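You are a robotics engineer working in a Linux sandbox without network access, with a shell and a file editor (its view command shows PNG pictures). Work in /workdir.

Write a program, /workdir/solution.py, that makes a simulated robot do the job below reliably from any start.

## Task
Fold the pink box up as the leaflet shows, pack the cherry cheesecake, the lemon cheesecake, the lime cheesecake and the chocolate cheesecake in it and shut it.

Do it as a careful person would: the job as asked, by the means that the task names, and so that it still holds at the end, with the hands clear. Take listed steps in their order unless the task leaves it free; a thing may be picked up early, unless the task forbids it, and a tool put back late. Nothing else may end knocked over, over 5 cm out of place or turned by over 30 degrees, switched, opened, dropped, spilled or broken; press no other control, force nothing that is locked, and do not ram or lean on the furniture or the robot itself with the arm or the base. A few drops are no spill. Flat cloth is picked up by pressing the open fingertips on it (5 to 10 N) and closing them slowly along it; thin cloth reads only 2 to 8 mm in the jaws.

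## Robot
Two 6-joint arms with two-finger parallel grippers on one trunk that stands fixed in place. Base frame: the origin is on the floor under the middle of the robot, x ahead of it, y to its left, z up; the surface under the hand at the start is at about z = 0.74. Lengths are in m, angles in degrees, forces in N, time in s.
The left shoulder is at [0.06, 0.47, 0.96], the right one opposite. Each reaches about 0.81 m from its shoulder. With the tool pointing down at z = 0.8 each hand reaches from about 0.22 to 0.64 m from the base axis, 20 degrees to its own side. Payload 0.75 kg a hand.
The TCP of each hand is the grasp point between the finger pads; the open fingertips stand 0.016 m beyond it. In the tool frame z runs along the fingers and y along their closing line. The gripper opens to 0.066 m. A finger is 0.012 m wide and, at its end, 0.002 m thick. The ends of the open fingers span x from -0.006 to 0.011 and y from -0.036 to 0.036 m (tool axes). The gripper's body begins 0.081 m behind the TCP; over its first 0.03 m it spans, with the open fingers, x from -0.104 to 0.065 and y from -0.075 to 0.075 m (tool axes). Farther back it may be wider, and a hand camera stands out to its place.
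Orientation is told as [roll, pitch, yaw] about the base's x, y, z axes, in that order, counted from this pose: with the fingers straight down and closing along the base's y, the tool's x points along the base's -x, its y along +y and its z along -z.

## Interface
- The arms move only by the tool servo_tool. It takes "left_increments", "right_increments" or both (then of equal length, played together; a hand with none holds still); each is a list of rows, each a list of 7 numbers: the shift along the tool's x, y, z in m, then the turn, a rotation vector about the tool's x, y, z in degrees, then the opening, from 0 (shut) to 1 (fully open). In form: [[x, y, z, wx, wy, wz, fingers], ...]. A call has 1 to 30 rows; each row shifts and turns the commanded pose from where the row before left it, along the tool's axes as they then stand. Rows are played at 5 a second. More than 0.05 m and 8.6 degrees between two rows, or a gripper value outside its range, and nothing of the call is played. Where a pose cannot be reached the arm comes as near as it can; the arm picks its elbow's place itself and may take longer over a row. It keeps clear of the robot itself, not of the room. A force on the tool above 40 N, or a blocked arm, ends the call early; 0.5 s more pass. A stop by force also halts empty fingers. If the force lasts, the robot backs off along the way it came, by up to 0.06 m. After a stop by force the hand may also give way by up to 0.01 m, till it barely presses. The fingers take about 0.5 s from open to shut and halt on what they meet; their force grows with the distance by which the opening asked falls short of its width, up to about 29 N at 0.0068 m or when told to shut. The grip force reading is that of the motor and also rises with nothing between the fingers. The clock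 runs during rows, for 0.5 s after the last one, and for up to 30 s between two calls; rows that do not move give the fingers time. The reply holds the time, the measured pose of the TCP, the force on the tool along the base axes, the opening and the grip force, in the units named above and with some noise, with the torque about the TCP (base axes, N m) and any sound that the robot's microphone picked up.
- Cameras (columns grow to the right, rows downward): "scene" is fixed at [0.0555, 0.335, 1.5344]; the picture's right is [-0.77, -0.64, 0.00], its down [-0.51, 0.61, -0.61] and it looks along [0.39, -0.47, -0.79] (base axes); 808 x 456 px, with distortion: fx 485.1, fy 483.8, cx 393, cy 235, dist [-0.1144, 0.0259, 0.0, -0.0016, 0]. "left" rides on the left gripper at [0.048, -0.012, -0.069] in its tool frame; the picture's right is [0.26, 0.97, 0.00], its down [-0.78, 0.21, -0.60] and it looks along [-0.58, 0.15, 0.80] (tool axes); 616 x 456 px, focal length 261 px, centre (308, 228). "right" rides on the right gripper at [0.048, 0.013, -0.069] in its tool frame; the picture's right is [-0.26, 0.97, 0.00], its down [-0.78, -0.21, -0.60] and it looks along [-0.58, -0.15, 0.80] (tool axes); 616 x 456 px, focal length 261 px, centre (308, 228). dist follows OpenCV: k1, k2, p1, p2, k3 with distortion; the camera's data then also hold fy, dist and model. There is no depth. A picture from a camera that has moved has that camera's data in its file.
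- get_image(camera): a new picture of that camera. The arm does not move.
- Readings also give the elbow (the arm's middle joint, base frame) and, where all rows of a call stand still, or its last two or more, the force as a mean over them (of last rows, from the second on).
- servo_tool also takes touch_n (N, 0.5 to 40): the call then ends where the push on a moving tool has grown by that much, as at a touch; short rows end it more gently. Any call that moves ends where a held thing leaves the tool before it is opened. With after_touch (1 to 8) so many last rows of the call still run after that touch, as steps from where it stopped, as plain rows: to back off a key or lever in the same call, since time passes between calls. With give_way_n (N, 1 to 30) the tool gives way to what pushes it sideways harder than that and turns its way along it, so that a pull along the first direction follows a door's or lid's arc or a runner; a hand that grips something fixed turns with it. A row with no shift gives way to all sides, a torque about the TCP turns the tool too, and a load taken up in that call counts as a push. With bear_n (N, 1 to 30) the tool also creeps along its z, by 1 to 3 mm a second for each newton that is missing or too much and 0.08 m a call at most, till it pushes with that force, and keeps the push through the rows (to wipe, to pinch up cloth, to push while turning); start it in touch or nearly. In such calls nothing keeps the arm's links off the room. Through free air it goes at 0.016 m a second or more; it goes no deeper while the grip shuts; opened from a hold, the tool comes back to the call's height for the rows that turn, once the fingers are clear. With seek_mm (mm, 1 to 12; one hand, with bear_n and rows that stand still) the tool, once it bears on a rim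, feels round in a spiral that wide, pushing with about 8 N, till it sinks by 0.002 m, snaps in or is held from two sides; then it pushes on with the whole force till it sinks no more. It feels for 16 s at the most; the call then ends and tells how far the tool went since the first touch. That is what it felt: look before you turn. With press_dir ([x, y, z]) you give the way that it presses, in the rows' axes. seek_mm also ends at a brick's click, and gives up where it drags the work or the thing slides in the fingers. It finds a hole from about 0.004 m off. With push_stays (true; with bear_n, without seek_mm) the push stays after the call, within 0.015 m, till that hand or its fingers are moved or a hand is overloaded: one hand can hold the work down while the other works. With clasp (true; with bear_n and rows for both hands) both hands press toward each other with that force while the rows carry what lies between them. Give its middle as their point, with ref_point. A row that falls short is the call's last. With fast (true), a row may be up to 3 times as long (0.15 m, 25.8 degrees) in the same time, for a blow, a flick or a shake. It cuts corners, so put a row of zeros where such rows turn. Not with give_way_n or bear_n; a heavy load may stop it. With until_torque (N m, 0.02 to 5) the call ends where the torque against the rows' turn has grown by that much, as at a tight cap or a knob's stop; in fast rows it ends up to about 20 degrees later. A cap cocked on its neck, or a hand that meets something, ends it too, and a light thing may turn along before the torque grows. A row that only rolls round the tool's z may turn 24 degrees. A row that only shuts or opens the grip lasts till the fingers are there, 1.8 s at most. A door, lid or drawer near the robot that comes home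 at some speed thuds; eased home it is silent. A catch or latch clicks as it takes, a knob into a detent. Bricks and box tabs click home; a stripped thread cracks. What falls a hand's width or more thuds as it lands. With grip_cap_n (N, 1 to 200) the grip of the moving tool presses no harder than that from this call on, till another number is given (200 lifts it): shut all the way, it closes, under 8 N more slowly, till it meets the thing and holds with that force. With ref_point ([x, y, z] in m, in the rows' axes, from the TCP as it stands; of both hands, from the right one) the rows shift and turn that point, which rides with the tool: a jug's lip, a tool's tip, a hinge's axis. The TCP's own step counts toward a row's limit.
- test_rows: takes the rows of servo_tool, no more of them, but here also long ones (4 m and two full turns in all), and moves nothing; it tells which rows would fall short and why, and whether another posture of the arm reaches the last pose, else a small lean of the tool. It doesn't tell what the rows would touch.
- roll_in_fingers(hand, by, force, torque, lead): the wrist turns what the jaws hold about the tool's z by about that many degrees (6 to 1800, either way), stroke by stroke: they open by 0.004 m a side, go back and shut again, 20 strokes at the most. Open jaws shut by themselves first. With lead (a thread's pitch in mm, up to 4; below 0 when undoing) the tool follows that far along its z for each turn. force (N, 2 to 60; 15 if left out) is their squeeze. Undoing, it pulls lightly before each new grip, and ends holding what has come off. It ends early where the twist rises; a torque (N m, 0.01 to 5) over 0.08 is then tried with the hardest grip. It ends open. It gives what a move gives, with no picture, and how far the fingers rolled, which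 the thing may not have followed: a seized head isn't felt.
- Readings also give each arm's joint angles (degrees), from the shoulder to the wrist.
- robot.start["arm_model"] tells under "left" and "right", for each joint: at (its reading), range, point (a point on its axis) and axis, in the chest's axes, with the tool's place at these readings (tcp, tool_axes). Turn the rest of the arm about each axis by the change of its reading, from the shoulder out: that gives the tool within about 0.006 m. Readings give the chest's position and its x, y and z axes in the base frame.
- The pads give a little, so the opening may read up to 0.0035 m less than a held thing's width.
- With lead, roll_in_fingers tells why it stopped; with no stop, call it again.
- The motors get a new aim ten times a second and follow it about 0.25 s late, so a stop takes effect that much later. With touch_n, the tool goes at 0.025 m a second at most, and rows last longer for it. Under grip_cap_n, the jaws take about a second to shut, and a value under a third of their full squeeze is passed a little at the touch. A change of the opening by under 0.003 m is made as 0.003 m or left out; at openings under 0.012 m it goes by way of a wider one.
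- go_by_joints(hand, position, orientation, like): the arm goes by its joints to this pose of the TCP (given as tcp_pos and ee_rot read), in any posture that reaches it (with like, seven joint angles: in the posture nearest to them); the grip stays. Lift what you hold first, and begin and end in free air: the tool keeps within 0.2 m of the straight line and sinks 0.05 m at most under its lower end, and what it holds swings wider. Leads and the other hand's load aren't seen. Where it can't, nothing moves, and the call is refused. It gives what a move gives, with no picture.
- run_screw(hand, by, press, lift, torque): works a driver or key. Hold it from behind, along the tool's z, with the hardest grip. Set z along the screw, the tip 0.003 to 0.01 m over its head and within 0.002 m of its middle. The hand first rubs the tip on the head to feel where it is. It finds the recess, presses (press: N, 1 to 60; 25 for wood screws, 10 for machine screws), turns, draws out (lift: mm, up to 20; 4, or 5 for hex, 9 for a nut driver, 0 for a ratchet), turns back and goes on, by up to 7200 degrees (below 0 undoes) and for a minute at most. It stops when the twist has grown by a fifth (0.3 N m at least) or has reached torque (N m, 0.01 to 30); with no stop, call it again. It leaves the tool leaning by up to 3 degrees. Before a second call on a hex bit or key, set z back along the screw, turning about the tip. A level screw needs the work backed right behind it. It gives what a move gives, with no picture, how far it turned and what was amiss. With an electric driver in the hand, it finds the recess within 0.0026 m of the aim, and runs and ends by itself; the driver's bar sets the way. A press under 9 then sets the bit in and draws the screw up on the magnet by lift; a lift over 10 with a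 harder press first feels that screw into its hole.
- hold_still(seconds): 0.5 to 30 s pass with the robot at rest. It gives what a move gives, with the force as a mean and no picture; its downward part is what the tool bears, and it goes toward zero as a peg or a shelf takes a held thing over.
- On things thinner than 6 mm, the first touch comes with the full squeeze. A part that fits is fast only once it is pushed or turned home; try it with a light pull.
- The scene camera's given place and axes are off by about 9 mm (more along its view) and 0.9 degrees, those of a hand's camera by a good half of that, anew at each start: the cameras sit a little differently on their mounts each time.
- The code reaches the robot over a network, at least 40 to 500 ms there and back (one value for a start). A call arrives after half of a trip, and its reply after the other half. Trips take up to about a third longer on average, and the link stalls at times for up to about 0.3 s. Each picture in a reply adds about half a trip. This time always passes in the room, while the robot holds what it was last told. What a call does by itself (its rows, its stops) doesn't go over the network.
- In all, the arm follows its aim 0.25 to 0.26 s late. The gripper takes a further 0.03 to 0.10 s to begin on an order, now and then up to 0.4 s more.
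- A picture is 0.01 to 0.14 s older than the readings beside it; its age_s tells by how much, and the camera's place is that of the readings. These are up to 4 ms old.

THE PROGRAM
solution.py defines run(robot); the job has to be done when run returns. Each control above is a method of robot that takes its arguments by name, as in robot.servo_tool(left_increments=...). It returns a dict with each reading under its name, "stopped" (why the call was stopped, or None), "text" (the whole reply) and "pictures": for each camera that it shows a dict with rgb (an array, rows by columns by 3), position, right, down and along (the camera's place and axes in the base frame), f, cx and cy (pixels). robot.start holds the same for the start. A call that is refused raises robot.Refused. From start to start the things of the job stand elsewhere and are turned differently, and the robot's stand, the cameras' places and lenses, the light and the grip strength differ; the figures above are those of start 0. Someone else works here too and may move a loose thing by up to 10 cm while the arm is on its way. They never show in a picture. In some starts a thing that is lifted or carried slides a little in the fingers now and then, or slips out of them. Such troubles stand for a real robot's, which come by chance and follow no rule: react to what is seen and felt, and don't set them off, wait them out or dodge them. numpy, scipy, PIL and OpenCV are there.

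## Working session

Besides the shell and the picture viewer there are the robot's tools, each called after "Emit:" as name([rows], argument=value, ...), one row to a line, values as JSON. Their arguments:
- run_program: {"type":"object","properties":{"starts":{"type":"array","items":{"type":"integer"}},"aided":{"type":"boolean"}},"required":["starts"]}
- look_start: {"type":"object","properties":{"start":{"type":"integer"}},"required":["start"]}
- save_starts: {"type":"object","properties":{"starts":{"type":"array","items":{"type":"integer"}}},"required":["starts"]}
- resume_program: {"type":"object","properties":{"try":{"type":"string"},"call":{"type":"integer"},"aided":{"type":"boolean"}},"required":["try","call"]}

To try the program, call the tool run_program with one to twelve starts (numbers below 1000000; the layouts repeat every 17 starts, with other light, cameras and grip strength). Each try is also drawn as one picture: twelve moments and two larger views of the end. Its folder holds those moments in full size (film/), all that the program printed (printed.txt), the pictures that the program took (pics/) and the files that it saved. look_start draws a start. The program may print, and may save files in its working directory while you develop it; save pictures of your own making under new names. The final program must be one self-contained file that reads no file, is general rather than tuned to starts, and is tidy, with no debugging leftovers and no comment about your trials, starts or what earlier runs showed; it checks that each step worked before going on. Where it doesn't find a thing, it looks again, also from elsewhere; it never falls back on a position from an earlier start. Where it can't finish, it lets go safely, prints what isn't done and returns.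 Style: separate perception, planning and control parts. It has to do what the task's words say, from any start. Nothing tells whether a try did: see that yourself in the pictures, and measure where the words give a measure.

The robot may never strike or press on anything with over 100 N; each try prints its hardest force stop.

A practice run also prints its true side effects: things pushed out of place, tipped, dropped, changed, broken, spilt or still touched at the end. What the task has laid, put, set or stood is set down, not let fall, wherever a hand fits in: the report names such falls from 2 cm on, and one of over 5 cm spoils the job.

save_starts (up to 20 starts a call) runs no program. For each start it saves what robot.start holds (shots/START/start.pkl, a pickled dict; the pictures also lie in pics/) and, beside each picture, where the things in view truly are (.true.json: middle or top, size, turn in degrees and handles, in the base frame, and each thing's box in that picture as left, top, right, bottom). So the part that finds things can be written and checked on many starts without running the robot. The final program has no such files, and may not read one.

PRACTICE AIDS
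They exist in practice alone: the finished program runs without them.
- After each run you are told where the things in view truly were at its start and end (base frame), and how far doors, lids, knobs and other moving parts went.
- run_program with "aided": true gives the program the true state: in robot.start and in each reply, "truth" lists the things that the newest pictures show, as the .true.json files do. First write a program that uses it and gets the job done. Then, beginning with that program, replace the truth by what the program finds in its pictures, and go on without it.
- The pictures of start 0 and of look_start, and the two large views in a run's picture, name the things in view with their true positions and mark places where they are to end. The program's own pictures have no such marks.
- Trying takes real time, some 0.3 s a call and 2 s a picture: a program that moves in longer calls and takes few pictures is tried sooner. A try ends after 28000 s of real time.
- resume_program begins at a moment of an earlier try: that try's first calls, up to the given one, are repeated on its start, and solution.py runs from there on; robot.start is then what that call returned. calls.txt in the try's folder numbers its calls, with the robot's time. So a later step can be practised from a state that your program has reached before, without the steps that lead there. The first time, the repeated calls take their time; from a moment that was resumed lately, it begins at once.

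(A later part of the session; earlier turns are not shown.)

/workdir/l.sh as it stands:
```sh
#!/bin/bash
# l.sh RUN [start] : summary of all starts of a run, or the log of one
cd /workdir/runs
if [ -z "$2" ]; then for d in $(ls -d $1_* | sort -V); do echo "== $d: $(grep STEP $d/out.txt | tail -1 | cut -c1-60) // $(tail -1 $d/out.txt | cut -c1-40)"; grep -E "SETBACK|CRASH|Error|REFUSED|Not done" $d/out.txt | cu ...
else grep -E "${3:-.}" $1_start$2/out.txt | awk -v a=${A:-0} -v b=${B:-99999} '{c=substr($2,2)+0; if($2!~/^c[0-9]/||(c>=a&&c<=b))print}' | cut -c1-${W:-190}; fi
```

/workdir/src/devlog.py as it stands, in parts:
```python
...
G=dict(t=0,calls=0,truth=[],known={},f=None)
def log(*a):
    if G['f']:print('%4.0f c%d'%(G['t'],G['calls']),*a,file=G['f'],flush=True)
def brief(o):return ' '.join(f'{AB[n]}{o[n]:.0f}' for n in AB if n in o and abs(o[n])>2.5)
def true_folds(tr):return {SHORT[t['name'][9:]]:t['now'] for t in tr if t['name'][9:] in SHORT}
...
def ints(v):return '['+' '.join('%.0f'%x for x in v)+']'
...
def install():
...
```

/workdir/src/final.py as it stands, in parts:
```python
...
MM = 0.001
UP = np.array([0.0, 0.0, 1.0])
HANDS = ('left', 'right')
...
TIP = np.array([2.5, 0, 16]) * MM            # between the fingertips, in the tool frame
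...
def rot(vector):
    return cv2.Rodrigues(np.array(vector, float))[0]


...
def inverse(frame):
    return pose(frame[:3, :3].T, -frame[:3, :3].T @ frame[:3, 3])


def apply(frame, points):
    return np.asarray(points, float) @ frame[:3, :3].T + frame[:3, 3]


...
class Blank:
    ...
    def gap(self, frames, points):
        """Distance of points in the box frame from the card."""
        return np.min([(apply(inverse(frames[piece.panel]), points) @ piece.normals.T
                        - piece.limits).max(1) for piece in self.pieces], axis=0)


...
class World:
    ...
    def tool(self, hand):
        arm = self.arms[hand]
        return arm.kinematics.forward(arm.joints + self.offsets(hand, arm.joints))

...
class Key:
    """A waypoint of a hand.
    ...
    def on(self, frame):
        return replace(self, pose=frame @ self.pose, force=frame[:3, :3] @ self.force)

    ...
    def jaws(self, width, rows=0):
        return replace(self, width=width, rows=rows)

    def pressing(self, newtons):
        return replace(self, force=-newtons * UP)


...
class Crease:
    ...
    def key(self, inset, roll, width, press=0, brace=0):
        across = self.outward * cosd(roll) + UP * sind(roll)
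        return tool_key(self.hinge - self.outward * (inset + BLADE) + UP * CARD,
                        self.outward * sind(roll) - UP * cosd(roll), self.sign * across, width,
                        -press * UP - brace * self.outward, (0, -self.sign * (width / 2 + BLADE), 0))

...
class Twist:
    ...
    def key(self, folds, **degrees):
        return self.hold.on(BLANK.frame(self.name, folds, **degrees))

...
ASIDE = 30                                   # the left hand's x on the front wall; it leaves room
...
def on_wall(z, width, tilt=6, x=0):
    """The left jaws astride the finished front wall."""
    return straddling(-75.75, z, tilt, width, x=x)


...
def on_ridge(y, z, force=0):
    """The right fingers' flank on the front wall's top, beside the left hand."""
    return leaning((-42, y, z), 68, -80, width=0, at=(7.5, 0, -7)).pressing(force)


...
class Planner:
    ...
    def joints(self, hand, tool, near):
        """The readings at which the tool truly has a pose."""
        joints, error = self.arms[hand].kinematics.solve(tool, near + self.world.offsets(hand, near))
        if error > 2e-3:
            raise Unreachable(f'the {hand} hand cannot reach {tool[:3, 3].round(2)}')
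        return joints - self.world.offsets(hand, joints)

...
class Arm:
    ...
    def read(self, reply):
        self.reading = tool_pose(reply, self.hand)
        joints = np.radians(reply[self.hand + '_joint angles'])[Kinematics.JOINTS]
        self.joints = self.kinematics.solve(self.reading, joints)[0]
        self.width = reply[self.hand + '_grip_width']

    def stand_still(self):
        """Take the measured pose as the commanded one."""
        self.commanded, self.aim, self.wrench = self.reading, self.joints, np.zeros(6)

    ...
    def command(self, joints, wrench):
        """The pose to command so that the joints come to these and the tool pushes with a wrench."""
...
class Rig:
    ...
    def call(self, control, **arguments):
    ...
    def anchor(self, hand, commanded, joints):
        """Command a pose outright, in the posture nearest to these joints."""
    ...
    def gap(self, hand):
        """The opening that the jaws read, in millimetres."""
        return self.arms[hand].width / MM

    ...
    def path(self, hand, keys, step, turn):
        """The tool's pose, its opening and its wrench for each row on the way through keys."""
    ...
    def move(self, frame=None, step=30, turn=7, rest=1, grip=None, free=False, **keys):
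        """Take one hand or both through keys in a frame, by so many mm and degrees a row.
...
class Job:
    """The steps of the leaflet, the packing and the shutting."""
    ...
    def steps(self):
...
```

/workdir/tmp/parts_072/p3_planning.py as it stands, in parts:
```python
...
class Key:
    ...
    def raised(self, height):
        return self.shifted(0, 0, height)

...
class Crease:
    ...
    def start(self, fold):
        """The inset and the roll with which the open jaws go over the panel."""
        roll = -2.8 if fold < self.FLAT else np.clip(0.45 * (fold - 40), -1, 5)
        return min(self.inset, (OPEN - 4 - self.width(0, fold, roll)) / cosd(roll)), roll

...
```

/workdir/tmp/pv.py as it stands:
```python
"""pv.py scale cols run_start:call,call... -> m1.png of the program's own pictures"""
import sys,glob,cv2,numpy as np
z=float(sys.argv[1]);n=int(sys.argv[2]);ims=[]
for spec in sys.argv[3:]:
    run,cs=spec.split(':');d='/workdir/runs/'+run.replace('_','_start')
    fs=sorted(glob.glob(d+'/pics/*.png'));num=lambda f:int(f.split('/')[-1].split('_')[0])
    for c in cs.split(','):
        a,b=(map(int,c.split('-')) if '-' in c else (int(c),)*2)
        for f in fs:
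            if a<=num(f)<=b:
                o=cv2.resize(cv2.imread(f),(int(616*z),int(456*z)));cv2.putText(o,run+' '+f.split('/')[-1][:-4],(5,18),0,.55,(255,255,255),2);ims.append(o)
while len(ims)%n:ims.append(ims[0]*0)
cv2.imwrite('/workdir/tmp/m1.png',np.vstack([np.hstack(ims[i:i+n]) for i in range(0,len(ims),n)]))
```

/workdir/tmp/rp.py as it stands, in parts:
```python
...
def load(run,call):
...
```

```bash
cd /workdir; for d in runs/07[13]_start* runs/066_start*; do echo -n "$(basename $d): "; awk '/STEP fold the four/{exit} 1' $d/out.txt | grep "crease_up.inspect" | sed -E 's/.*E\[[^]]*\] //; s/\| T\[[^]]*\]//; s/ (b|f)[LR]-?[0-9]+//g' | tr '\n' ';' ; echo; done | cut -c1-250; A=60 B=120 ./l.sh 071 217 "bend_panel|stand|see|unpinch" | tail -32
```

```text
071_start128: sL8 ;sL34 ;sL54 ;sL81 ;sL85 ;sR9 sL85 ;sR33 sL84 ;sR61 sL84 ;sR81 sL84 ;sR83 sL84 ;
071_start200: sL8 ;sL33 ;sL67 ;sL83 ;sR10 sL83 ;sR30 sL83 ;sR69 sL82 ;sR83 sL82 ;
071_start205: sL9 ;sL34 ;sL54 ;sL79 ;sL83 ;sR7 sL83 ;sR33 sL83 ;sR56 sL82 ;sR81 sL82 ;
071_start206: sL7 ;sL29 ;sL55 ;sL81 ;sR9 sL81 ;sR34 sL81 ;sR55 sL80 ;sR82 sL80 ;
071_start217: sL8 ;sL34 ;sL61 ;sL78 ;sL79 ;sR9 sL79 ;sR34 sL79 ;sR59 sL79 ;sR83 sL79 ;
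071_start220: sL7 ;sL29 ;sL57 ;sL81 ;sR10 sL81 ;sR32 sL81 ;sR67 sL81 ;sR83 sL80 ;
071_start233: sL9 ;sL28 ;sL56 ;sL72 ;sL82 ;sR9 sL82 ;sR30 sL82 ;sR61 sL82 ;sR82 sL82 ;
071_start243: sL8 ;sL24 ;sL56 ;sL70 ;sL81 ;sR8 sL81 ;sR34 sL81 ;sR59 sL81 ;sR82 sL80 ;
073_start310: sL9 ;sL31 ;sL54 ;sL82 ;sR9 sL82 ;sR34 sL81 ;sR64 sL81 ;sR83 sL81 ;
073_start312: sL7 ;sL32 ;sL60 ;sL79 ;sL83 ;sR8 sL83 ;sR32 sL83 ;sR60 sL83 ;sR81 sL83 ;
073_start318: sL8 ;sL33 ;sL65 ;sL79 ;sL84 ;sR10 sL84 ;sR32 sL83 ;sR63 sL83  OFF;sR82 sL83 ;
073_start319: sL7 ;sL34 ;sL54 ;sL71 ;sL82 ;sR8 sL82 ;sR32 sL82 ;sR61 sL81 ;sR82 sL81 ;
066_start111: sL8 ;sL31 ;sL60 ;sL71 ;sL82 ;sR9 sL82 ;sR34 sL81 ;sR65 sL81 ;sR83 sL81 ;
066_start114: sL7 ;sL26 ;sL57 ;sL79 ;sL82 ;sR10 sL82 ;sR33 sL82 ;sR66 sL81 ;sR83 sL81 ;
066_start35: sL7 ;sL28 ;sL63 ;sL75 ;sL75 ;sL82 ;sR8 sL82 ;sR31 sL82 ;sR66 sL82 ;sR82 sL82 ;
066_start36: sL8 ;sL33 ;sL57 ;sL78 ;sL84 ;sR8 sL84 ;sR33 sL84 ;sR66 sL84 ;sR82 sL84 ;
066_start38: sL7 ;sL24 ;sL57 ;sL81 ;sR9 sL81 ;sR30 sL81 ;sR64 sL81 ;sR82 sL80 ;
066_start41: sL8 ;sL27 ;sL57 ;sL73 ;sL82 ;sR8 sL82 ;sR33 sL82 ;sR65 sL81 ;sR83 sL81 ;
066_start42: sL8 ;sL30 ;sL34  OFF sL21;sL13 ;sL35 ;sL54 ;sL83 ;sR8 sL83 ;sR31 sL83 ;sR59 sL83 ;sR82 sL82 ;
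066_start44: sL7 ;sL26 ;sL55 ;sL75 ;sL84 ;sR8 sL83 ;sR32 sL83 ;sR65 sL83 ;sR83 sL83 ;
 145 c62     m crease_up.pinch.stand r tip [-73 -1 7] err [-2 -1 1] F [2 2 11] w65.9 sq0
 150 c63     m crease_up.pinch.bend_panel r tip [-52 1 12] err [-0 2 -1] F [-5 -5 12] w26.3 sq0
 183 c65     m crease_up.pinch.bend_panel r tip [-64 0 9] err [1 2 -0] F [4 6 8] w52.6 sq0
 186 c66     m crease_up.pinch.unpinch r tip [-71 0 76] err [1 1 0] F [0 1 -4] w65.7 sq0
 188 c68   see raise_sides.crease_up.inspect r ok 172/195 s0.000 c4124 0.6s E[362 -133 170] sL79 | T[356 -135 171]
 193 c71   see slide_by_side.aim.glance r ok 61/86 s0.000 c4289 0.3s E[361 -133 171] sL79 | T[356 -135 171]
 204 c77   see bring_box.slide_by_side.inspect r ok 176/202 s0.000 c4200 0.2s E[396 -189 179] sL79 | T[392 -190 180]
 208 c79   see crease_up.pinch.glance r ok 95/103 s0.000 c7133 0.2s E[396 -189 179] sL79 | T[392 -190 180]
 210 c80     m pinch.stand.approach r tip [102 -1 9] err [1 -1 1] F [-1 -0 2] w65.8 sq0
 210 c81     m pinch.stand.approach r tip [102 -0 8] err [0 -0 -0] F [-1 -1 1] w65.8 sq0
 212 c82     m crease_up.pinch.stand r tip [102 0 2] err [1 0 0] F [0 -1 10] w65.7 sq0
 222 c87     m crease_up.pinch.unpinch r tip [102 -1 70] err [-0 -1 1] F [1 0 -4] w65.9 sq0
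 225 c89   see raise_sides.crease_up.inspect r ok 176/204 s0.000 c4239 0.4s E[397 -188 180] sR9 sL79 | T[393 -190 180]
 228 c91   see crease_up.pinch.glance r ok 101/107 s0.000 c7350 0.1s E[396 -188 180] sR8 sL79 | T[393 -190 180]
 230 c92     m pinch.stand.approach r tip [101 -0 9] err [0 -0 -1] F [-0 -1 2] w65.9 sq0
 231 c93     m crease_up.pinch.stand r tip [102 -0 3] err [1 -0 0] F [-1 -1 9] w65.9 sq0
 244 c98     m crease_up.pinch.unpinch r tip [99 -1 69] err [-2 -1 1] F [0 -1 -3] w64.5 sq0
 246 c100   see raise_sides.crease_up.inspect r ok 167/202 s0.000 c4235 0.5s E[403 -188 179] sR34 sL79 | T[399 -190 180]
 250 c102   see crease_up.pinch.glance r ok 109/120 s0.000 c7120 0.1s E[403 -188 180] sR32 sL79 | T[399 -190 180]
 252 c103     m pinch.stand.approach r tip [92 -0 10] err [0 -0 1] F [-1 -1 2] w64.5 sq0
 253 c104     m crease_up.pinch.stand r tip [94 1 2] err [1 1 -0] F [1 -1 7] w64.5 sq0
 257 c105     m crease_up.pinch.bend_panel r tip [72 2 8] err [4 1 -1] F [10 4 15] w15.5 sq0
 262 c107     m crease_up.pinch.bend_panel r tip [81 1 9] err [0 -0 -0] F [-4 -5 3] w42.0 sq0
 264 c108     m crease_up.pinch.unpinch r tip [87 1 74] err [-1 -0 1] F [-0 0 -3] w56.8 sq0
 267 c110   see raise_sides.crease_up.inspect r ok 162/183 s0.000 c4034 0.4s E[417 -188 179] sR59 sL79 | T[414 -191 179]
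 270 c112   see crease_up.pinch.glance r ok 112/117 s0.000 c6508 0.1s E[418 -189 179] sR58 sL79 | T[414 -191 179]
 272 c113     m pinch.stand.approach r tip [79 -0 13] err [-1 -0 0] F [-0 -1 2] w65.8 sq0
 274 c114     m crease_up.pinch.stand r tip [80 2 6] err [-0 2 -0] F [1 0 11] w65.7 sq0
 278 c115     m crease_up.pinch.bend_panel r tip [62 2 10] err [6 1 0] F [11 5 19] w22.0 sq5
 311 c117     m crease_up.pinch.bend_panel r tip [70 1 11] err [1 -0 0] F [-4 -4 4] w46.5 sq0
 314 c118     m crease_up.pinch.unpinch r tip [76 2 78] err [0 0 0] F [1 0 -4] w61.0 sq0
 316 c120   see raise_sides.crease_up.inspect r ok 173/194 s0.000 c3826 0.4s E[425 -188 178] sR83 sL79 | T[422 -190 179]
```

```bash
cd /workdir; cat > src/bed.py <<'E'
"""test bed: go on from any moment of an earlier try with a pickled job of the same start"""
import devlog,pickle,traceback,time
from devlog import *
import final as F
def truth(job,tag=''):
    job.rig.call('get_image',camera='scene');tr=list(G['truth']);b=[t for t in tr if t['name']=='pink box']
    log('  TRUTH',tag,brief(true_folds(tr)),'' if not b else ints([b[0]['centre'][0]*1e3,b[0]['centre'][1]*1e3,b[0]['yaw']%360])+' tilt%d z%.0f'%(b[0]['tilt'],b[0]['centre'][2]*1e3))
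def bed(robot,pkl,fn,probe=None,patience=99,until='raise the back'):
    G['probe']=probe;G['f']=open('out.txt','w');G['until']=until;G['patience']=patience;install();F.print=lambda *a:log('PRINT',*a)
    try:
        job,first,G['calls'],G['t']=pickle.load(open('/workdir/runs/'+pkl,'rb'));job.rig.robot=robot;G['calls']=0
        G['titles']=[t for t,_ in job.steps()];G['step']=first
        Job.steps=(lambda old:lambda s:old(s)[first:])(Job.steps)
        job.pins={}
        for h,a in job.rig.arms.items():
            a.read(robot.start);a.stand_still();a.opening=a.width/MM;a.holding=False;job.rig.goal[h]=Key(job.world.tool(h))
        fn(job)
    except SystemExit:log('EXIT')
    except Exception:log('CRASH',traceback.format_exc())
    log('END',time.strftime('%X'))
def place_by(job,hand,key):
    B=job.world.tool(hand)@inverse(key.pose);yaw=np.arctan2(B[1,0],B[0,0])%(2*np.pi)
    p=apply(job.world.tool(hand),TIP)-rot(UP*yaw)@key.tip
    job.world.state[job.world.PLACE]=p[0],p[1],yaw;log('place',ints(job.world.place*[1e3,1e3,57.3]))
def hold(job,hand,key):
    """command a key (box frame) outright"""
    rig=job.rig;a=rig.arms[hand];key=key.on(job.world.box);q=job.planner.joints(hand,key.pose,a.joints)
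    a.commanded=a.command(q,key.wrench);rig.anchor(hand,a.commanded,q);rig.goal[hand]=Key(key.pose)
    if key.width is not None:a.opening=key.width
E
cat > solution.py <<'E'
import sys;sys.path.insert(0,'/workdir/src')
from bed import *
def fn(job):
    rig,w=job.rig,job.world
    truth(job,'start')
    place_by(job,'left',on_wall(20,0,8,ASIDE));box=w.box
    for h in HANDS:log(h,ints(apply(inverse(box),apply(w.tool(h),TIP))*1e3),rig.gap(h))
    for c in HANDS:rig.call('get_image',camera=c)
    place_by(job,'right',on_ridge(-76,62));box=w.box
    for h in HANDS:log(h,ints(apply(inverse(box),apply(w.tool(h),TIP))*1e3),rig.gap(h))
    hold(job,'right',on_ridge(-76,62));hold(job,'left',on_wall(20,0,8,ASIDE));rig.clicks=0
    for force, width in ((14, 7), (24, 7), (24, 9), (24, 0), *[(26, 10), (26, 0)] * 3):
        if not rig.clicks:
            rig.move(box, step=2, rest=3, right=on_ridge(-75, 53, force),left=on_wall(17, width, 8, ASIDE).jaws(width, rows=3).pressing(6))
            truth(job)
            if width==9:
                for c in HANDS:rig.call('get_image',camera=c)
def run(robot):bed(robot,'073_start310/job_c0215_t576.6_step.pkl',fn)
E
python3 -c "import solution"
```

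```text
(no output)
```

Emit:
resume_program(try="072_start310", call=234, aided=true)

```text
start 310: the program ran to its end; ended at 628 s after 4 calls; force stops 0; side effects: cake box front is still touched; cake box inner is still touched; picture: runs/075_start310/film.png
truly, at the start (base frame, m): pink box middle [0.416, -0.178, 0.741], turned -168.0 degrees; cherry cheesecake middle [0.618, 0.057, 0.762], turned 82.0 degrees; pink box inside top [0.417, -0.18, 0.743], turned -168.0 degrees; lemon cheesecake middle [0.539, 0.068, 0.762], turned 132.0 degrees; lime cheesecake middle [0.459, 0.08, 0.762], turned -178.0 degrees; chocolate cheesecake middle [0.38, 0.091, 0.762], turned -128.0 degrees; pink box back wall middle [0.438, -0.28, 0.741], turned to -0.0 degrees (shut 90.0, open 0.0); pink box right side middle [0.312, -0.2, 0.741], turned to -0.0 degrees (shut 90.0, open 0.0); pink box right back ear middle [0.334, -0.301, 0.741], turned to 0.0 degrees (shut 90.0, open 0.0); pink box left side middle [0.52, -0.156, 0.741], turned to -0.0 degrees (shut 90.0, open 0.0); pink box left back ear middle [0.541, -0.257, 0.741], turned to 0.0 degrees (shut 90.0, open 0.0); pink box front wall middle [0.395, -0.077, 0.741], turned to -0.0 degrees (shut 90.0, open 0.0); pink box lid middle [0.458, -0.376, 0.741], turned to 0.0 degrees (shut 90.0, open 0.0); pink box right front ear middle [0.291, -0.097, 0.741], turned to -0.0 degrees (shut 90.0, open 0.0); pink box right lid wing middle [0.365, -0.399, 0.741], turned to 0.0 degrees (shut 90.0, open 0.0); pink box wall top middle [0.389, -0.049, 0.741], turned to -0.0 degrees (shut 90.0, open 0.0)
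truly, at the end (base frame, m): pink box middle [0.369, -0.121, 0.754], turned -176.0 degrees; cherry cheesecake middle [0.618, 0.057, 0.762], turned 82.0 degrees; pink box inside top [0.37, -0.122, 0.756], turned -176.0 degrees; lemon cheesecake middle [0.539, 0.068, 0.762], turned 132.0 degrees; lime cheesecake middle [0.459, 0.08, 0.762], turned -178.0 degrees; chocolate cheesecake middle [0.38, 0.091, 0.762], turned -128.0 degrees; pink box right front ear middle [0.311, -0.046, 0.766], turned to 90.0 degrees (shut 90.0, open 0.0); pink box inner wall middle [0.364, -0.045, 0.77], turned to 121.1 degrees (shut 90.0, open 0.0); pink box wall top middle [0.363, -0.038, 0.792], turned to 58.3 degrees (shut 90.0, open 0.0); pink box front wall middle [0.363, -0.039, 0.766], turned to 90.6 degrees (shut 90.0, open 0.0); pink box left side middle [0.451, -0.111, 0.779], turned to 89.6 degrees (shut 90.0, open 0.0); pink box left front ear middle [0.416, -0.038, 0.766], turned to 90.0 degrees (shut 90.0, open 0.0); pink box left back ear middle [0.429, -0.188, 0.791], turned to 89.1 degrees (shut 90.0, open 0.0); pink box right side middle [0.288, -0.123, 0.779], turned to 89.6 degrees (shut 90.0, open 0.0); pink box right back ear middle [0.321, -0.195, 0.791], turned to 90.0 degrees (shut 90.0, open 0.0); pink box back wall middle [0.377, -0.223, 0.771], turned to -1.6 degrees (shut 90.0, open 0.0)
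truly, parts that move: pink box back wall turns from 90 (shut) to 0 (open) degrees: -0 at the start, -1.6 to 0.3 on the way, -1.6 at the end; pink box right side turns from 90 (shut) to 0 (open) degrees: -0 at the start, -0 to 139.3 on the way, 89.6 at the end; pink box right back ear turns from 90 (shut) to 0 (open) degrees: 0 at the start, -9.7 to 154.4 on the way, 90 at the end; pink box left side turns from 90 (shut) to 0 (open) degrees: -0 at the start, -0 to 135.1 on the way, 89.6 at the end; pink box left back ear turns from 90 (shut) to 0 (open) degrees: 0 at the start, -1.6 to 152.9 on the way, 89.1 at the end; pink box front wall turns from 90 (shut) to 0 (open) degrees: -0 at the start, -2.3 to 90.6 on the way, 90.6 at the end; pink box lid turns from 90 (shut) to 0 (open) degrees: 0 at the start, -0.1 to 0.1 on the way, 0 at the end; pink box right front ear turns from 90 (shut) to 0 (open) degrees: -0 at the start, -9.8 to 149.7 on the way, 90 at the end
```

```bash
cd /workdir; cat runs/075_start310/out.txt | cut -c1-170; python3 tmp/pv.py 1 3 075_310:0-7,8-40
```

```text
 577 c1   TRUTH start sR90 sL90 bR90 bL89 fL90 F91 T58 I121 [369 -121 184] tilt9 z754
 577 c1 place [365 -119 184]
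 577 c1 left [30 -76 25] 8.0
 577 c1 right [-39 -21 105] 0.0
 577 c3 place [368 -183 184]
 577 c3 left [28 -140 25] 8.0
 577 c3 right [-40 -85 105] 0.0
 628 c4 CRASH Traceback (most recent call last):
  File "/workdir/src/bed.py", line 17, in bed
    fn(job)
    ~~^^^^^
  File "solution.py", line 11, in fn
    hold(job,'right',on_ridge(-76,62));hold(job,'left',on_wall(20,0,8,ASIDE));rig.clicks=0
                                       ~~~~^^^^^^^^^^^^^^^^^^^^^^^^^^^^^^^^^^
  File "/workdir/src/bed.py", line 27, in hold
    rig=job.rig;a=rig.arms[hand];key=key.on(job.world.box);q=job.planner.joints(hand,key.pose,a.joints)
                                                             ~~~~~~~~~~~~~~~~~~^^^^^^^^^^^^^^^^^^^^^^^^
  File "/workdir/src/final.py", line 1454, in joints
    raise Unreachable(f'the {hand} hand cannot reach {tool[:3, 3].round(2)}')
final.Unreachable: the left hand cannot reach [ 0.34 -0.11  0.78]

 628 c4 END 18:09:46Traceback (most recent call last):
  File "/workdir/tmp/pv.py", line 13, in <module>
    cv2.imwrite('/workdir/tmp/m1.png',np.vstack([np.hstack(ims[i:i+n]) for i in range(0,len(ims),n)]))
                                      ~~~~~~~~~^^^^^^^^^^^^^^^^^^^^^^^^^^^^^^^^^^^^^^^^^^^^^^^^^^^^^^
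    return _nx.concatenate(arrs, 0, dtype=dtype, casting=casting)
           ~~~~~~~~~~~~~~~^^^^^^^^^^^^^^^^^^^^^^^^^^^^^^^^^^^^^^^
ValueError: need at least one array to concatenate
```

```bash
cd /workdir; cat > solution.py <<'E'
import sys;sys.path.insert(0,'/workdir/src')
from bed import *
def fn(job):
    rig,w=job.rig,job.world
    place_by(job,'right',on_ridge(-10,100));box=w.box
    for h in HANDS:log(h,ints(apply(inverse(box),apply(w.tool(h),TIP))*1e3),rig.gap(h))
    hold(job,'right',on_ridge(-10,100));hold(job,'left',on_wall(20,0,8,ASIDE));rig.clicks=0
    truth(job)
    rig.move(box, step=14, right=[on_ridge(-76, 75), on_ridge(-76, 62)])
    for force, width in ((14, 7), (24, 7), (24, 9), (24, 0), *[(26, 10), (26, 0)] * 2):
        if not rig.clicks:
            rig.move(box, step=2, rest=3, right=on_ridge(-75, 53, force),left=on_wall(17, width, 8, ASIDE).jaws(width, rows=3).pressing(6))
            truth(job)
            if width==9:
                for c in HANDS:rig.call('get_image',camera=c)
def run(robot):bed(robot,'073_start310/job_c0215_t576.6_step.pkl',fn)
E
python3 -c "import solution"
```

```text
(no output)
```

Emit:
resume_program(try="072_start310", call=234, aided=true)

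```text
start 310: the program ran to its end; ended at 639 s after 12 calls; force stops 0; side effects: cake box roll is still touched; cake box inner is still touched; cake box does not stay where it was left; picture: runs/076_start310/film.png
truly, at the start (base frame, m): pink box middle [0.416, -0.178, 0.741], turned -168.0 degrees; cherry cheesecake middle [0.618, 0.057, 0.762], turned 82.0 degrees; pink box inside top [0.417, -0.18, 0.743], turned -168.0 degrees; lemon cheesecake middle [0.539, 0.068, 0.762], turned 132.0 degrees; lime cheesecake middle [0.459, 0.08, 0.762], turned -178.0 degrees; chocolate cheesecake middle [0.38, 0.091, 0.762], turned -128.0 degrees; pink box back wall middle [0.438, -0.28, 0.741], turned to -0.0 degrees (shut 90.0, open 0.0); pink box right side middle [0.312, -0.2, 0.741], turned to -0.0 degrees (shut 90.0, open 0.0); pink box right back ear middle [0.334, -0.301, 0.741], turned to 0.0 degrees (shut 90.0, open 0.0); pink box left side middle [0.52, -0.156, 0.741], turned to -0.0 degrees (shut 90.0, open 0.0); pink box left back ear middle [0.541, -0.257, 0.741], turned to 0.0 degrees (shut 90.0, open 0.0); pink box front wall middle [0.395, -0.077, 0.741], turned to -0.0 degrees (shut 90.0, open 0.0); pink box lid middle [0.458, -0.376, 0.741], turned to 0.0 degrees (shut 90.0, open 0.0); pink box right front ear middle [0.291, -0.097, 0.741], turned to -0.0 degrees (shut 90.0, open 0.0); pink box right lid wing middle [0.365, -0.399, 0.741], turned to 0.0 degrees (shut 90.0, open 0.0); pink box wall top middle [0.389, -0.049, 0.741], turned to -0.0 degrees (shut 90.0, open 0.0)
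truly, at the end (base frame, m): pink box middle [0.367, -0.118, 0.75], turned -178.0 degrees; cherry cheesecake middle [0.618, 0.057, 0.762], turned 82.0 degrees; pink box inside top [0.367, -0.12, 0.752], turned -178.0 degrees; lemon cheesecake middle [0.539, 0.068, 0.762], turned 132.0 degrees; lime cheesecake middle [0.459, 0.08, 0.762], turned -178.0 degrees; chocolate cheesecake middle [0.38, 0.091, 0.762], turned -128.0 degrees; pink box right front ear middle [0.311, -0.042, 0.766], turned to 89.6 degrees (shut 90.0, open 0.0); pink box front wall middle [0.363, -0.037, 0.766], turned to 89.6 degrees (shut 90.0, open 0.0); pink box inner wall middle [0.364, -0.043, 0.768], turned to 98.5 degrees (shut 90.0, open 0.0); pink box wall top middle [0.363, -0.038, 0.791], turned to 82.0 degrees (shut 90.0, open 0.0); pink box left front ear middle [0.416, -0.038, 0.766], turned to 89.6 degrees (shut 90.0, open 0.0); pink box left side middle [0.448, -0.112, 0.774], turned to 89.3 degrees (shut 90.0, open 0.0); pink box right side middle [0.285, -0.119, 0.774], turned to 89.5 degrees (shut 90.0, open 0.0); pink box right back ear middle [0.315, -0.193, 0.783], turned to 90.0 degrees (shut 90.0, open 0.0); cake board middle [0.499, 0.074, 0.745], turned 82.0 degrees; pink box back wall middle [0.371, -0.222, 0.76], turned to -2.6 degrees (shut 90.0, open 0.0)
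truly, parts that move: pink box back wall turns from 90 (shut) to 0 (open) degrees: -0 at the start, -2.6 to -0 on the way, -2.6 at the end; pink box right side turns from 90 (shut) to 0 (open) degrees: -0 at the start, -0 to 89.6 on the way, 89.5 at the end; pink box right back ear turns from 90 (shut) to 0 (open) degrees: 0 at the start, 0 to 90 on the way, 90 at the end; pink box left side turns from 90 (shut) to 0 (open) degrees: -0 at the start, -0 to 89.6 on the way, 89.3 at the end; pink box left back ear turns from 90 (shut) to 0 (open) degrees: 0 at the start, 0 to 89.1 on the way, 89 at the end; pink box front wall turns from 90 (shut) to 0 (open) degrees: -0 at the start, -0 to 90.6 on the way, 89.6 at the end; pink box lid turns from 90 (shut) to 0 (open) degrees: 0 at the start, 0 to 0 on the way, 0 at the end; pink box right front ear turns from 90 (shut) to 0 (open) degrees: -0 at the start, -0 to 90 on the way, 89.6 at the end
```

```bash
cd /workdir; cat runs/076_start310/out.txt | cut -c1-170; ls runs/076_start310/pics | grep png | tr '\n' ' '
```

```text
 577 c0 place [363 -117 184]
 577 c0 left [28 -74 25] 8.0
 577 c0 right [-40 -19 105] 0.0
 627 c3   TRUTH  sR90 sL90 bR90 bL89 fR90 fL90 F91 T58 I121 [369 -121 184] tilt9 z754
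 630 c4     m  r tip [-39 -86 65] err [2 -1 -2] F [5 3 2] w0.0 sq24
 632 c5     m  l tip [28 -73 25] err [-2 3 8] F [-0 -3 16] w8.4 sq12
 632 c5     m  r tip [-38 -86 58] err [2 -2 1] F [3 2 17] w0.0 sq24
 632 c6   TRUTH  sR90 sL90 bR90 bL89 fR90 fL90 F90 T62 I118 [370 -121 185] tilt9 z754
 635 c7     m  l tip [28 -73 24] err [-2 3 7] F [-1 -1 12] w8.7 sq13
 635 c7     m  r tip [-38 -86 58] err [2 -2 1] F [0 0 22] w0.0 sq24
 635 c8   TRUTH  sR90 sL90 bR90 bL89 fR90 fL90 F90 T68 I112 [370 -121 185] tilt9 z754
 637 c9   ! play heard: click, click
 637 c9     m  l tip [31 -76 13] err [1 -0 -4] F [-1 1 5] w10.6 sq3
 637 c9     m  r tip [-38 -85 56] err [2 -1 -1] F [4 1 24] w0.0 sq24
 637 c10   TRUTH  sR90 sL89 bR90 bL89 fR90 fL90 F90 T82 I99 [367 -119 182] tilt7 z750
 637 c12 END 18:11:25
281_scene.png 284_scene.png 286_scene.png 288_scene.png 289_left.png 290_right.png 
```

```bash
cd /workdir; cat > solution.py <<'E'
import sys;sys.path.insert(0,'/workdir/src')
from bed import *
def fn(job):
    rig,w=job.rig,job.world
    w.state[w.PLACE]=.363,-.117,np.radians(184);box=w.box
    for h in HANDS:log(h,ints(apply(inverse(box),apply(w.tool(h),TIP))*1e3),rig.gap(h),rig.robot.start[h+'_force'],rig.robot.start[h+'_grip_force'])
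    log(rig.robot.start['text'][-300:])
    truth(job)
    for c in HANDS:rig.call('get_image',camera=c)
def run(robot):bed(robot,'073_start310/job_c0215_t576.6_step.pkl',fn)
E
python3 -c "import solution"
```

```text
(no output)
```

Emit:
resume_program(try="072_start310", call=240, aided=true)

```text
start 310: the program ran to its end; ended at 640 s after 3 calls; force stops 0; side effects: cake box front is still touched; cake box roll is still touched; cake box inner is still touched; picture: runs/077_start310/film.png
truly, at the start (base frame, m): pink box middle [0.416, -0.178, 0.741], turned -168.0 degrees; cherry cheesecake middle [0.618, 0.057, 0.762], turned 82.0 degrees; pink box inside top [0.417, -0.18, 0.743], turned -168.0 degrees; lemon cheesecake middle [0.539, 0.068, 0.762], turned 132.0 degrees; lime cheesecake middle [0.459, 0.08, 0.762], turned -178.0 degrees; chocolate cheesecake middle [0.38, 0.091, 0.762], turned -128.0 degrees; pink box back wall middle [0.438, -0.28, 0.741], turned to -0.0 degrees (shut 90.0, open 0.0); pink box right side middle [0.312, -0.2, 0.741], turned to -0.0 degrees (shut 90.0, open 0.0); pink box right back ear middle [0.334, -0.301, 0.741], turned to 0.0 degrees (shut 90.0, open 0.0); pink box left side middle [0.52, -0.156, 0.741], turned to -0.0 degrees (shut 90.0, open 0.0); pink box left back ear middle [0.541, -0.257, 0.741], turned to 0.0 degrees (shut 90.0, open 0.0); pink box front wall middle [0.395, -0.077, 0.741], turned to -0.0 degrees (shut 90.0, open 0.0); pink box lid middle [0.458, -0.376, 0.741], turned to 0.0 degrees (shut 90.0, open 0.0); pink box right front ear middle [0.291, -0.097, 0.741], turned to -0.0 degrees (shut 90.0, open 0.0); pink box right lid wing middle [0.365, -0.399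, 0.741], turned to 0.0 degrees (shut 90.0, open 0.0); pink box wall top middle [0.389, -0.049, 0.741], turned to -0.0 degrees (shut 90.0, open 0.0)
truly, at the end (base frame, m): pink box middle [0.37, -0.121, 0.751], turned -176.0 degrees; cherry cheesecake middle [0.618, 0.057, 0.762], turned 82.0 degrees; pink box inside top [0.37, -0.122, 0.752], turned -176.0 degrees; lemon cheesecake middle [0.539, 0.068, 0.762], turned 132.0 degrees; lime cheesecake middle [0.459, 0.08, 0.762], turned -178.0 degrees; chocolate cheesecake middle [0.38, 0.091, 0.762], turned -128.0 degrees; pink box right front ear middle [0.312, -0.047, 0.766], turned to 89.6 degrees (shut 90.0, open 0.0); pink box inner wall middle [0.365, -0.046, 0.769], turned to 108.1 degrees (shut 90.0, open 0.0); pink box front wall middle [0.364, -0.04, 0.766], turned to 89.8 degrees (shut 90.0, open 0.0); pink box wall top middle [0.364, -0.04, 0.792], turned to 69.8 degrees (shut 90.0, open 0.0); pink box left front ear middle [0.417, -0.039, 0.766], turned to 89.6 degrees (shut 90.0, open 0.0); pink box left side middle [0.452, -0.112, 0.775], turned to 89.3 degrees (shut 90.0, open 0.0); pink box right side middle [0.288, -0.124, 0.775], turned to 89.5 degrees (shut 90.0, open 0.0); pink box left back ear middle [0.429, -0.19, 0.784], turned to 89.0 degrees (shut 90.0, open 0.0); pink box right back ear middle [0.321, -0.197, 0.784], turned to 90.0 degrees (shut 90.0, open 0.0); cake board middle [0.499, 0.074, 0.745], turned 82.0 degrees
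truly, parts that move: pink box back wall turns from 90 (shut) to 0 (open) degrees: -0 at the start, -1.6 to -0 on the way, -1.6 at the end; pink box right side turns from 90 (shut) to 0 (open) degrees: -0 at the start, -0 to 89.6 on the way, 89.5 at the end; pink box right back ear turns from 90 (shut) to 0 (open) degrees: 0 at the start, 0 to 90 on the way, 90 at the end; pink box left side turns from 90 (shut) to 0 (open) degrees: -0 at the start, -0 to 89.6 on the way, 89.3 at the end; pink box left back ear turns from 90 (shut) to 0 (open) degrees: 0 at the start, 0 to 89.1 on the way, 89 at the end; pink box front wall turns from 90 (shut) to 0 (open) degrees: -0 at the start, -0 to 90.6 on the way, 89.8 at the end; pink box lid turns from 90 (shut) to 0 (open) degrees: 0 at the start, 0 to 0 on the way, 0 at the end; pink box right front ear turns from 90 (shut) to 0 (open) degrees: -0 at the start, -0 to 90 on the way, 89.6 at the end
```

```bash
cd /workdir; cat runs/077_start310/out.txt | cut -c1-170; ls runs/077_start310/pics | grep png | tr '\n' ' '
```

```text
 577 c0 left [26 -72 24] 10.3 [0.8, -0.6, 1.5] 0.7
 577 c0 right [-42 -86 58] 0.0 [-2.6, -0.9, 24.8] 24.5
 577 c0 87.1, 59.0, -135.1]
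right_elbow: [0.2809, -0.3212, 1.1099]
left joints allow a turn about the tool's z of: [240.0, -110.0]
right joints allow a turn about the tool's z of: [310.0, -40.0]
chest position: [-0.0004, -0.0001, 0.9601]
chest axes: [[1.0, 0.0, 0.0004], [0.0, 1.0, 0.0], [-0.0004, 0.0, 1.0]]
 577 c1   TRUTH  sR90 sL89 bR90 bL89 fR90 fL90 F90 T70 I108 [370 -121 184] tilt7 z751
 577 c3 END 18:13:07
286_scene.png 287_left.png 288_right.png 
```

```bash
cd /workdir; grep -h "resume.anchor stopped" runs/0[67]*/out.txt | wc -l; grep -l "resume.anchor stopped" runs/0[67]*/out.txt | tr '\n' ' '; cat > solution.py <<'E'
import sys;sys.path.insert(0,'/workdir/src')
from bed import *
def fn(job):
    rig,w=job.rig,job.world
    w.state[w.PLACE]=.363,-.117,np.radians(184);box=w.box
    hold(job,'right',on_ridge(-75,53,26));hold(job,'left',on_wall(25,10,8,ASIDE));rig.clicks=0
    truth(job)
    for force, grip in ((2,5),(14,5),(26,5),(2,3),(26,3),(2,8),(26,8)):
        if not rig.clicks:
            rig.move(box, step=2, rest=3,grip=grip,left=on_wall(25, 0, 8, ASIDE).jaws(0, rows=3), right=on_ridge(-75, 53, force))
            truth(job,str((force,grip)))
def run(robot):bed(robot,'073_start310/job_c0215_t576.6_step.pkl',fn)
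E
python3 -c "import solution"
```

```text
4
runs/061_start31/out.txt runs/062_start32/out.txt runs/073_start310/out.txt 
```

Emit:
resume_program(try="072_start310", call=240, aided=true)

```text
start 310: the program ran to its end; ended at 661 s after 17 calls; force stops 0; side effects: cake box front is still touched; cake box roll is still touched; cake box inner is still touched; picture: runs/078_start310/film.png
truly, at the start (base frame, m): pink box middle [0.416, -0.178, 0.741], turned -168.0 degrees; cherry cheesecake middle [0.618, 0.057, 0.762], turned 82.0 degrees; pink box inside top [0.417, -0.18, 0.743], turned -168.0 degrees; lemon cheesecake middle [0.539, 0.068, 0.762], turned 132.0 degrees; lime cheesecake middle [0.459, 0.08, 0.762], turned -178.0 degrees; chocolate cheesecake middle [0.38, 0.091, 0.762], turned -128.0 degrees; pink box back wall middle [0.438, -0.28, 0.741], turned to -0.0 degrees (shut 90.0, open 0.0); pink box right side middle [0.312, -0.2, 0.741], turned to -0.0 degrees (shut 90.0, open 0.0); pink box right back ear middle [0.334, -0.301, 0.741], turned to 0.0 degrees (shut 90.0, open 0.0); pink box left side middle [0.52, -0.156, 0.741], turned to -0.0 degrees (shut 90.0, open 0.0); pink box left back ear middle [0.541, -0.257, 0.741], turned to 0.0 degrees (shut 90.0, open 0.0); pink box front wall middle [0.395, -0.077, 0.741], turned to -0.0 degrees (shut 90.0, open 0.0); pink box lid middle [0.458, -0.376, 0.741], turned to 0.0 degrees (shut 90.0, open 0.0); pink box right front ear middle [0.291, -0.097, 0.741], turned to -0.0 degrees (shut 90.0, open 0.0); pink box right lid wing middle [0.365, -0.399, 0.741], turned to 0.0 degrees (shut 90.0, open 0.0); pink box wall top middle [0.389, -0.049, 0.741], turned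 to -0.0 degrees (shut 90.0, open 0.0)
truly, at the end (base frame, m): pink box middle [0.365, -0.118, 0.744], turned -177.0 degrees; cherry cheesecake middle [0.618, 0.057, 0.762], turned 82.0 degrees; pink box inside top [0.365, -0.119, 0.746], turned -177.0 degrees; lemon cheesecake middle [0.539, 0.068, 0.762], turned 132.0 degrees; lime cheesecake middle [0.459, 0.08, 0.762], turned -178.0 degrees; chocolate cheesecake middle [0.38, 0.091, 0.762], turned -128.0 degrees; pink box right front ear middle [0.309, -0.044, 0.767], turned to 89.6 degrees (shut 90.0, open 0.0); pink box wall top middle [0.361, -0.041, 0.792], turned to 79.7 degrees (shut 90.0, open 0.0); pink box inner wall middle [0.362, -0.044, 0.768], turned to 100.7 degrees (shut 90.0, open 0.0); pink box front wall middle [0.361, -0.038, 0.767], turned to 89.6 degrees (shut 90.0, open 0.0); pink box left front ear middle [0.414, -0.038, 0.767], turned to 89.6 degrees (shut 90.0, open 0.0); pink box left side middle [0.447, -0.113, 0.768], turned to 88.8 degrees (shut 90.0, open 0.0); pink box right side middle [0.284, -0.121, 0.77], turned to 89.3 degrees (shut 90.0, open 0.0); pink box left back ear middle [0.424, -0.19, 0.771], turned to 89.0 degrees (shut 90.0, open 0.0); cake board middle [0.499, 0.074, 0.745], turned 82.0 degrees; pink box lid middle [0.376, -0.32, 0.746], turned to -0.9 degrees (shut 90.0, open 0.0)
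truly, parts that move: pink box back wall turns from 90 (shut) to 0 (open) degrees: -0 at the start, -2.4 to -0 on the way, -1.6 at the end; pink box right side turns from 90 (shut) to 0 (open) degrees: -0 at the start, -0 to 89.5 on the way, 89.3 at the end; pink box right back ear turns from 90 (shut) to 0 (open) degrees: 0 at the start, 0 to 90 on the way, 90 at the end; pink box left side turns from 90 (shut) to 0 (open) degrees: -0 at the start, -0 to 89.3 on the way, 88.8 at the end; pink box left back ear turns from 90 (shut) to 0 (open) degrees: 0 at the start, 0 to 89 on the way, 89 at the end; pink box front wall turns from 90 (shut) to 0 (open) degrees: -0 at the start, -0 to 90 on the way, 89.6 at the end; pink box lid turns from 90 (shut) to 0 (open) degrees: 0 at the start, -1.1 to 0 on the way, -0.9 at the end; pink box right front ear turns from 90 (shut) to 0 (open) degrees: -0 at the start, -0 to 89.6 on the way, 89.6 at the end
```

```bash
cd /workdir; cat runs/078_start310/out.txt | cut -c1-170
```

```text
 642 c3   TRUTH  sR89 sL89 bL89 fR90 fL90 F90 T70 I108 [368 -120 183] tilt6 z749
 644 c4     m  l tip [28 -75 24] err [-2 1 -1] F [-0 -0 0] w9.5 sq5
 644 c4     m  r tip [-39 -85 59] err [1 -1 1] F [-2 -1 2] w0.0 sq25
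 644 c5   TRUTH (2, 5) sR89 sL89 bL89 fR90 fL90 F90 T69 I111 [367 -119 183] tilt5 z748
 647 c6     m  l tip [28 -75 24] err [-2 1 -1] F [-0 1 -0] w9.5 sq6
 647 c6     m  r tip [-39 -85 58] err [1 -1 1] F [-2 -1 12] w0.0 sq25
 647 c7   TRUTH (14, 5) sR89 sL89 bL89 fR90 fL90 F90 T69 I111 [367 -119 183] tilt4 z747
 649 c8     m  l tip [29 -75 24] err [-1 1 -1] F [-1 -1 -2] w9.9 sq7
 649 c8     m  r tip [-39 -85 57] err [1 -0 0] F [-2 -1 22] w0.0 sq25
 649 c9   TRUTH (26, 5) sR89 sL89 bL89 fR90 fL90 F90 T72 I108 [366 -118 183] tilt3 z745
 652 c10     m  l tip [29 -76 25] err [-1 0 -0] F [0 -2 0] w10.3 sq4
 652 c10     m  r tip [-39 -84 58] err [2 -0 0] F [-0 1 3] w0.0 sq24
 652 c11   TRUTH (2, 3) sR89 sL89 bL89 fR90 fL90 F90 T74 I106 [365 -118 183] tilt2 z745
 655 c12     m  l tip [29 -75 25] err [-1 1 0] F [1 -1 -1] w10.3 sq4
 655 c12     m  r tip [-38 -84 57] err [2 -0 -1] F [-1 -0 21] w0.0 sq25
 655 c13   TRUTH (26, 3) sR89 sL89 bL89 fR90 fL90 F90 T77 I103 [365 -118 183] tilt1 z743
 658 c14     m  l tip [30 -76 26] err [-0 0 1] F [2 -5 -0] w9.9 sq8
 658 c14     m  r tip [-38 -85 57] err [2 -0 0] F [0 0 3] w0.0 sq25
 658 c15   TRUTH (2, 8) sR89 sL89 bL89 fR90 fL90 F90 T79 I101 [365 -118 183] tilt2 z744
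 660 c16     m  l tip [30 -75 26] err [-0 1 1] F [1 -3 -3] w9.9 sq9
 660 c16     m  r tip [-38 -85 57] err [2 -0 -1] F [-2 -0 23] w0.0 sq25
 660 c17   TRUTH (26, 8) sR89 sL89 bL89 fR90 fL90 F90 T80 I101 [365 -118 183] tilt2 z744
 660 c17 END 18:15:15
```

```bash
cd /workdir; grep -h -B3 -A2 "heard: click" runs/071_*/out.txt runs/066_*/out.txt | grep -E "press_ridge [lr]|click" | sed -E 's/ +m [a-z_.]*//' | cut -c1-90 | awk '{printf "%s%s",$0,(NR%5?" | ":"\n")}' | sed -E 's/tip //g; s/err \[[^]]*\] //g; s/ +[0-9]+ c[0-9]+//g' | cut -c1-260 | head -20; cat > solution.py <<'E'
import sys;sys.path.insert(0,'/workdir/src')
from bed import *
def fn(job):
    rig,w=job.rig,job.world
    w.state[w.PLACE]=.363,-.117,np.radians(184);box=w.box
    hold(job,'right',on_ridge(-75,53,26));hold(job,'left',on_wall(25,10,8,ASIDE));rig.clicks=0
    truth(job)
    Arm.MOST_PUSH=38
    for force, grip in ((2,3),(26,3),(26,3),(29,3),(32,3),(35,3)):
        if not rig.clicks:
            rig.move(box, step=2, rest=3,grip=grip,left=on_wall(25, 0, 8, ASIDE).jaws(0, rows=3), right=on_ridge(-75, 53, force))
            truth(job,str((force,grip)))
    rig.move(box, step=12, right=[on_ridge(-75, 56), on_ridge(-70, 75), on_ridge(0, 110)])
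    wide = on_wall(17, 28, 8, ASIDE)
    rig.move(box, step=15,grip=200, left=[wide.jaws(28, rows=3), wide.raised(60)])
    truth(job,'end')
def run(robot):bed(robot,'073_start310/job_c0215_t576.6_step.pkl',fn)
E
python3 -c "import solution"
```

```text
 r [-42 -86 60] F [1 0 26] w0.0 sq22 | l [28 -72 22] F [2 -4 0] w8.3 sq25 | r [-42 -86 60] F [2 1 27] w0.0 sq22 |   ! lock.press_ridge.play heard: click, click | l [28 -73 21] F [1 -1 -1] w10.5 sq0
 r [-42 -85 59] F [0 0 25] w0.0 sq22 | r [-40 -86 67] F [4 4 3] w0.0 sq17 | l [30 -75 21] F [2 -4 11] w8.8 sq8 | r [-40 -87 61] F [3 2 17] w0.0 sq18 |   ! lock.press_ridge.play heard: click, click
 l [29 -75 19] F [1 -2 9] w8.8 sq9 | r [-40 -86 58] F [0 1 24] w0.0 sq18 | r [-39 -84 60] F [6 4 18] w0.0 sq17 | l [26 -75 21] F [-1 0 8] w9.0 sq9 | r [-39 -85 58] F [3 2 24] w0.0 sq17
   ! lock.press_ridge.play heard: click, click | l [26 -75 21] F [1 -2 -0] w9.6 sq1 | r [-39 -85 58] F [3 1 25] w0.0 sq17 | r [-41 -85 66] F [5 3 2] w0.0 sq19 | l [29 -71 25] F [1 -2 13] w8.6 sq10
 r [-41 -85 60] F [3 1 16] w0.0 sq19 |   ! lock.press_ridge.play heard: click, click | l [29 -71 23] F [1 -3 12] w9.0 sq10 | r [-41 -85 58] F [1 1 23] w0.0 sq19 | r [-39 -85 60] F [4 3 20] w0.0 sq23
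 l [29 -73 23] F [1 -3 10] w9.0 sq14 | r [-39 -84 59] F [1 1 25] w0.0 sq23 |   ! lock.press_ridge.play heard: click, click | l [28 -73 23] F [1 -2 -1] w9.5 sq3 | r [-39 -85 58] F [1 1 26] w0.0 sq23
 r [-42 -86 59] F [1 1 16] w0.0 sq19 | l [28 -72 25] F [-0 -0 14] w8.4 sq17 | r [-42 -86 58] F [3 -0 24] w0.0 sq19 |   ! lock.press_ridge.play heard: click, click | l [31 -73 16] F [-0 1 6] w9.8 sq3
 r [-41 -86 57] F [2 -0 24] w0.0 sq19 | r [-41 -84 58] F [-0 -1 26] w0.0 sq26 | l [30 -75 17] F [-1 1 10] w8.4 sq33 | r [-41 -84 58] F [-1 -4 24] w0.0 sq25 |   ! lock.press_ridge.play heard: click, click
 l [32 -76 8] F [2 -5 2] w10.5 sq1 | r [-41 -84 58] F [3 1 26] w0.0 sq26 | r [-37 -85 56] F [2 -4 23] w0.0 sq24 | l [30 -71 22] F [-0 1 12] w8.8 sq31 | r [-37 -85 56] F [1 -5 24] w0.0 sq24
   ! lock.press_ridge.play heard: click, click | l [32 -75 13] F [-1 2 3] w10.5 sq2 | r [-37 -85 56] F [3 -0 27] w0.0 sq24 | r [-40 -85 66] F [5 3 3] w0.0 sq22 | l [28 -73 22] F [1 -2 11] w9.0 sq8
 r [-40 -85 59] F [3 2 18] w0.0 sq22 |   ! lock.press_ridge.play heard: click, click | l [28 -73 21] F [-0 0 10] w9.0 sq8 | r [-40 -85 58] F [0 0 25] w0.0 sq22 | r [-42 -86 66] F [5 2 2] w0.0 sq16
 l [30 -74 18] F [-1 0 9] w9.5 sq7 | r [-42 -85 60] F [3 3 18] w0.0 sq16 |   ! lock.press_ridge.play heard: click, click | l [30 -74 17] F [-1 2 9] w9.7 sq7 | r [-42 -85 58] F [2 1 25] w0.0 sq16
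 r [-71 -76 64] F [4 3 2] w0.0 sq18 | l [-5 -62 20] F [-1 -0 7] w8.8 sq6 | r [-71 -77 60] F [3 2 18] w0.0 sq18 |   ! lock.press_ridge.play heard: click, click | l [-5 -62 19] F [-1 1 7] w9.0 sq7
 r [-71 -77 58] F [0 0 25] w0.0 sq19 | r [-39 -85 60] F [3 0 19] w0.0 sq24 | l [31 -78 13] F [1 -5 5] w8.4 sq23 | r [-39 -86 60] F [4 0 27] w0.0 sq24 |   ! lock.press_ridge.play heard: click, click
 l [32 -78 10] F [0 -2 3] w9.6 sq1 | r [-39 -86 59] F [3 -0 27] w0.0 sq24 | r [-104 -54 67] F [4 4 2] w0.0 sq16 | l [-37 -42 21] F [-2 2 8] w9.2 sq6 | r [-102 -56 59] F [3 1 16] w0.0 sq17
   ! lock.press_ridge.play heard: click, click | l [-37 -42 19] F [-3 2 7] w9.2 sq6 | r [-102 -56 58] F [1 -0 23] w0.0 sq16 | r [-37 -86 65] F [4 2 3] w0.0 sq19 | l [28 -75 17] F [-0 -2 8] w8.8 sq7
 r [-37 -86 60] F [5 3 19] w0.0 sq19 |   ! lock.press_ridge.play heard: click, click | l [28 -75 15] F [-1 0 6] w9.0 sq7 | r [-37 -86 58] F [2 1 25] w0.0 sq19 | r [-41 -88 59] F [3 1 17] w0.0 sq17
 l [27 -73 24] F [-1 1 13] w8.3 sq15 | r [-41 -88 59] F [1 -0 24] w0.0 sq17 |   ! lock.press_ridge.play heard: click, click | l [28 -74 18] F [-1 2 5] w11.1 sq2 | r [-41 -88 57] F [0 -1 23] w0.0 sq17
 r [-40 -85 56] F [1 -2 22] w0.0 sq17 | l [32 -73 18] F [0 -1 10] w8.7 sq25 | r [-40 -86 56] F [1 -3 22] w0.0 sq17 |   ! lock.press_ridge.play heard: click, click | l [33 -76 11] F [-1 2 3] w10.4 sq2
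 r [-40 -85 56] F [4 2 25] w0.0 sq18 | 
```

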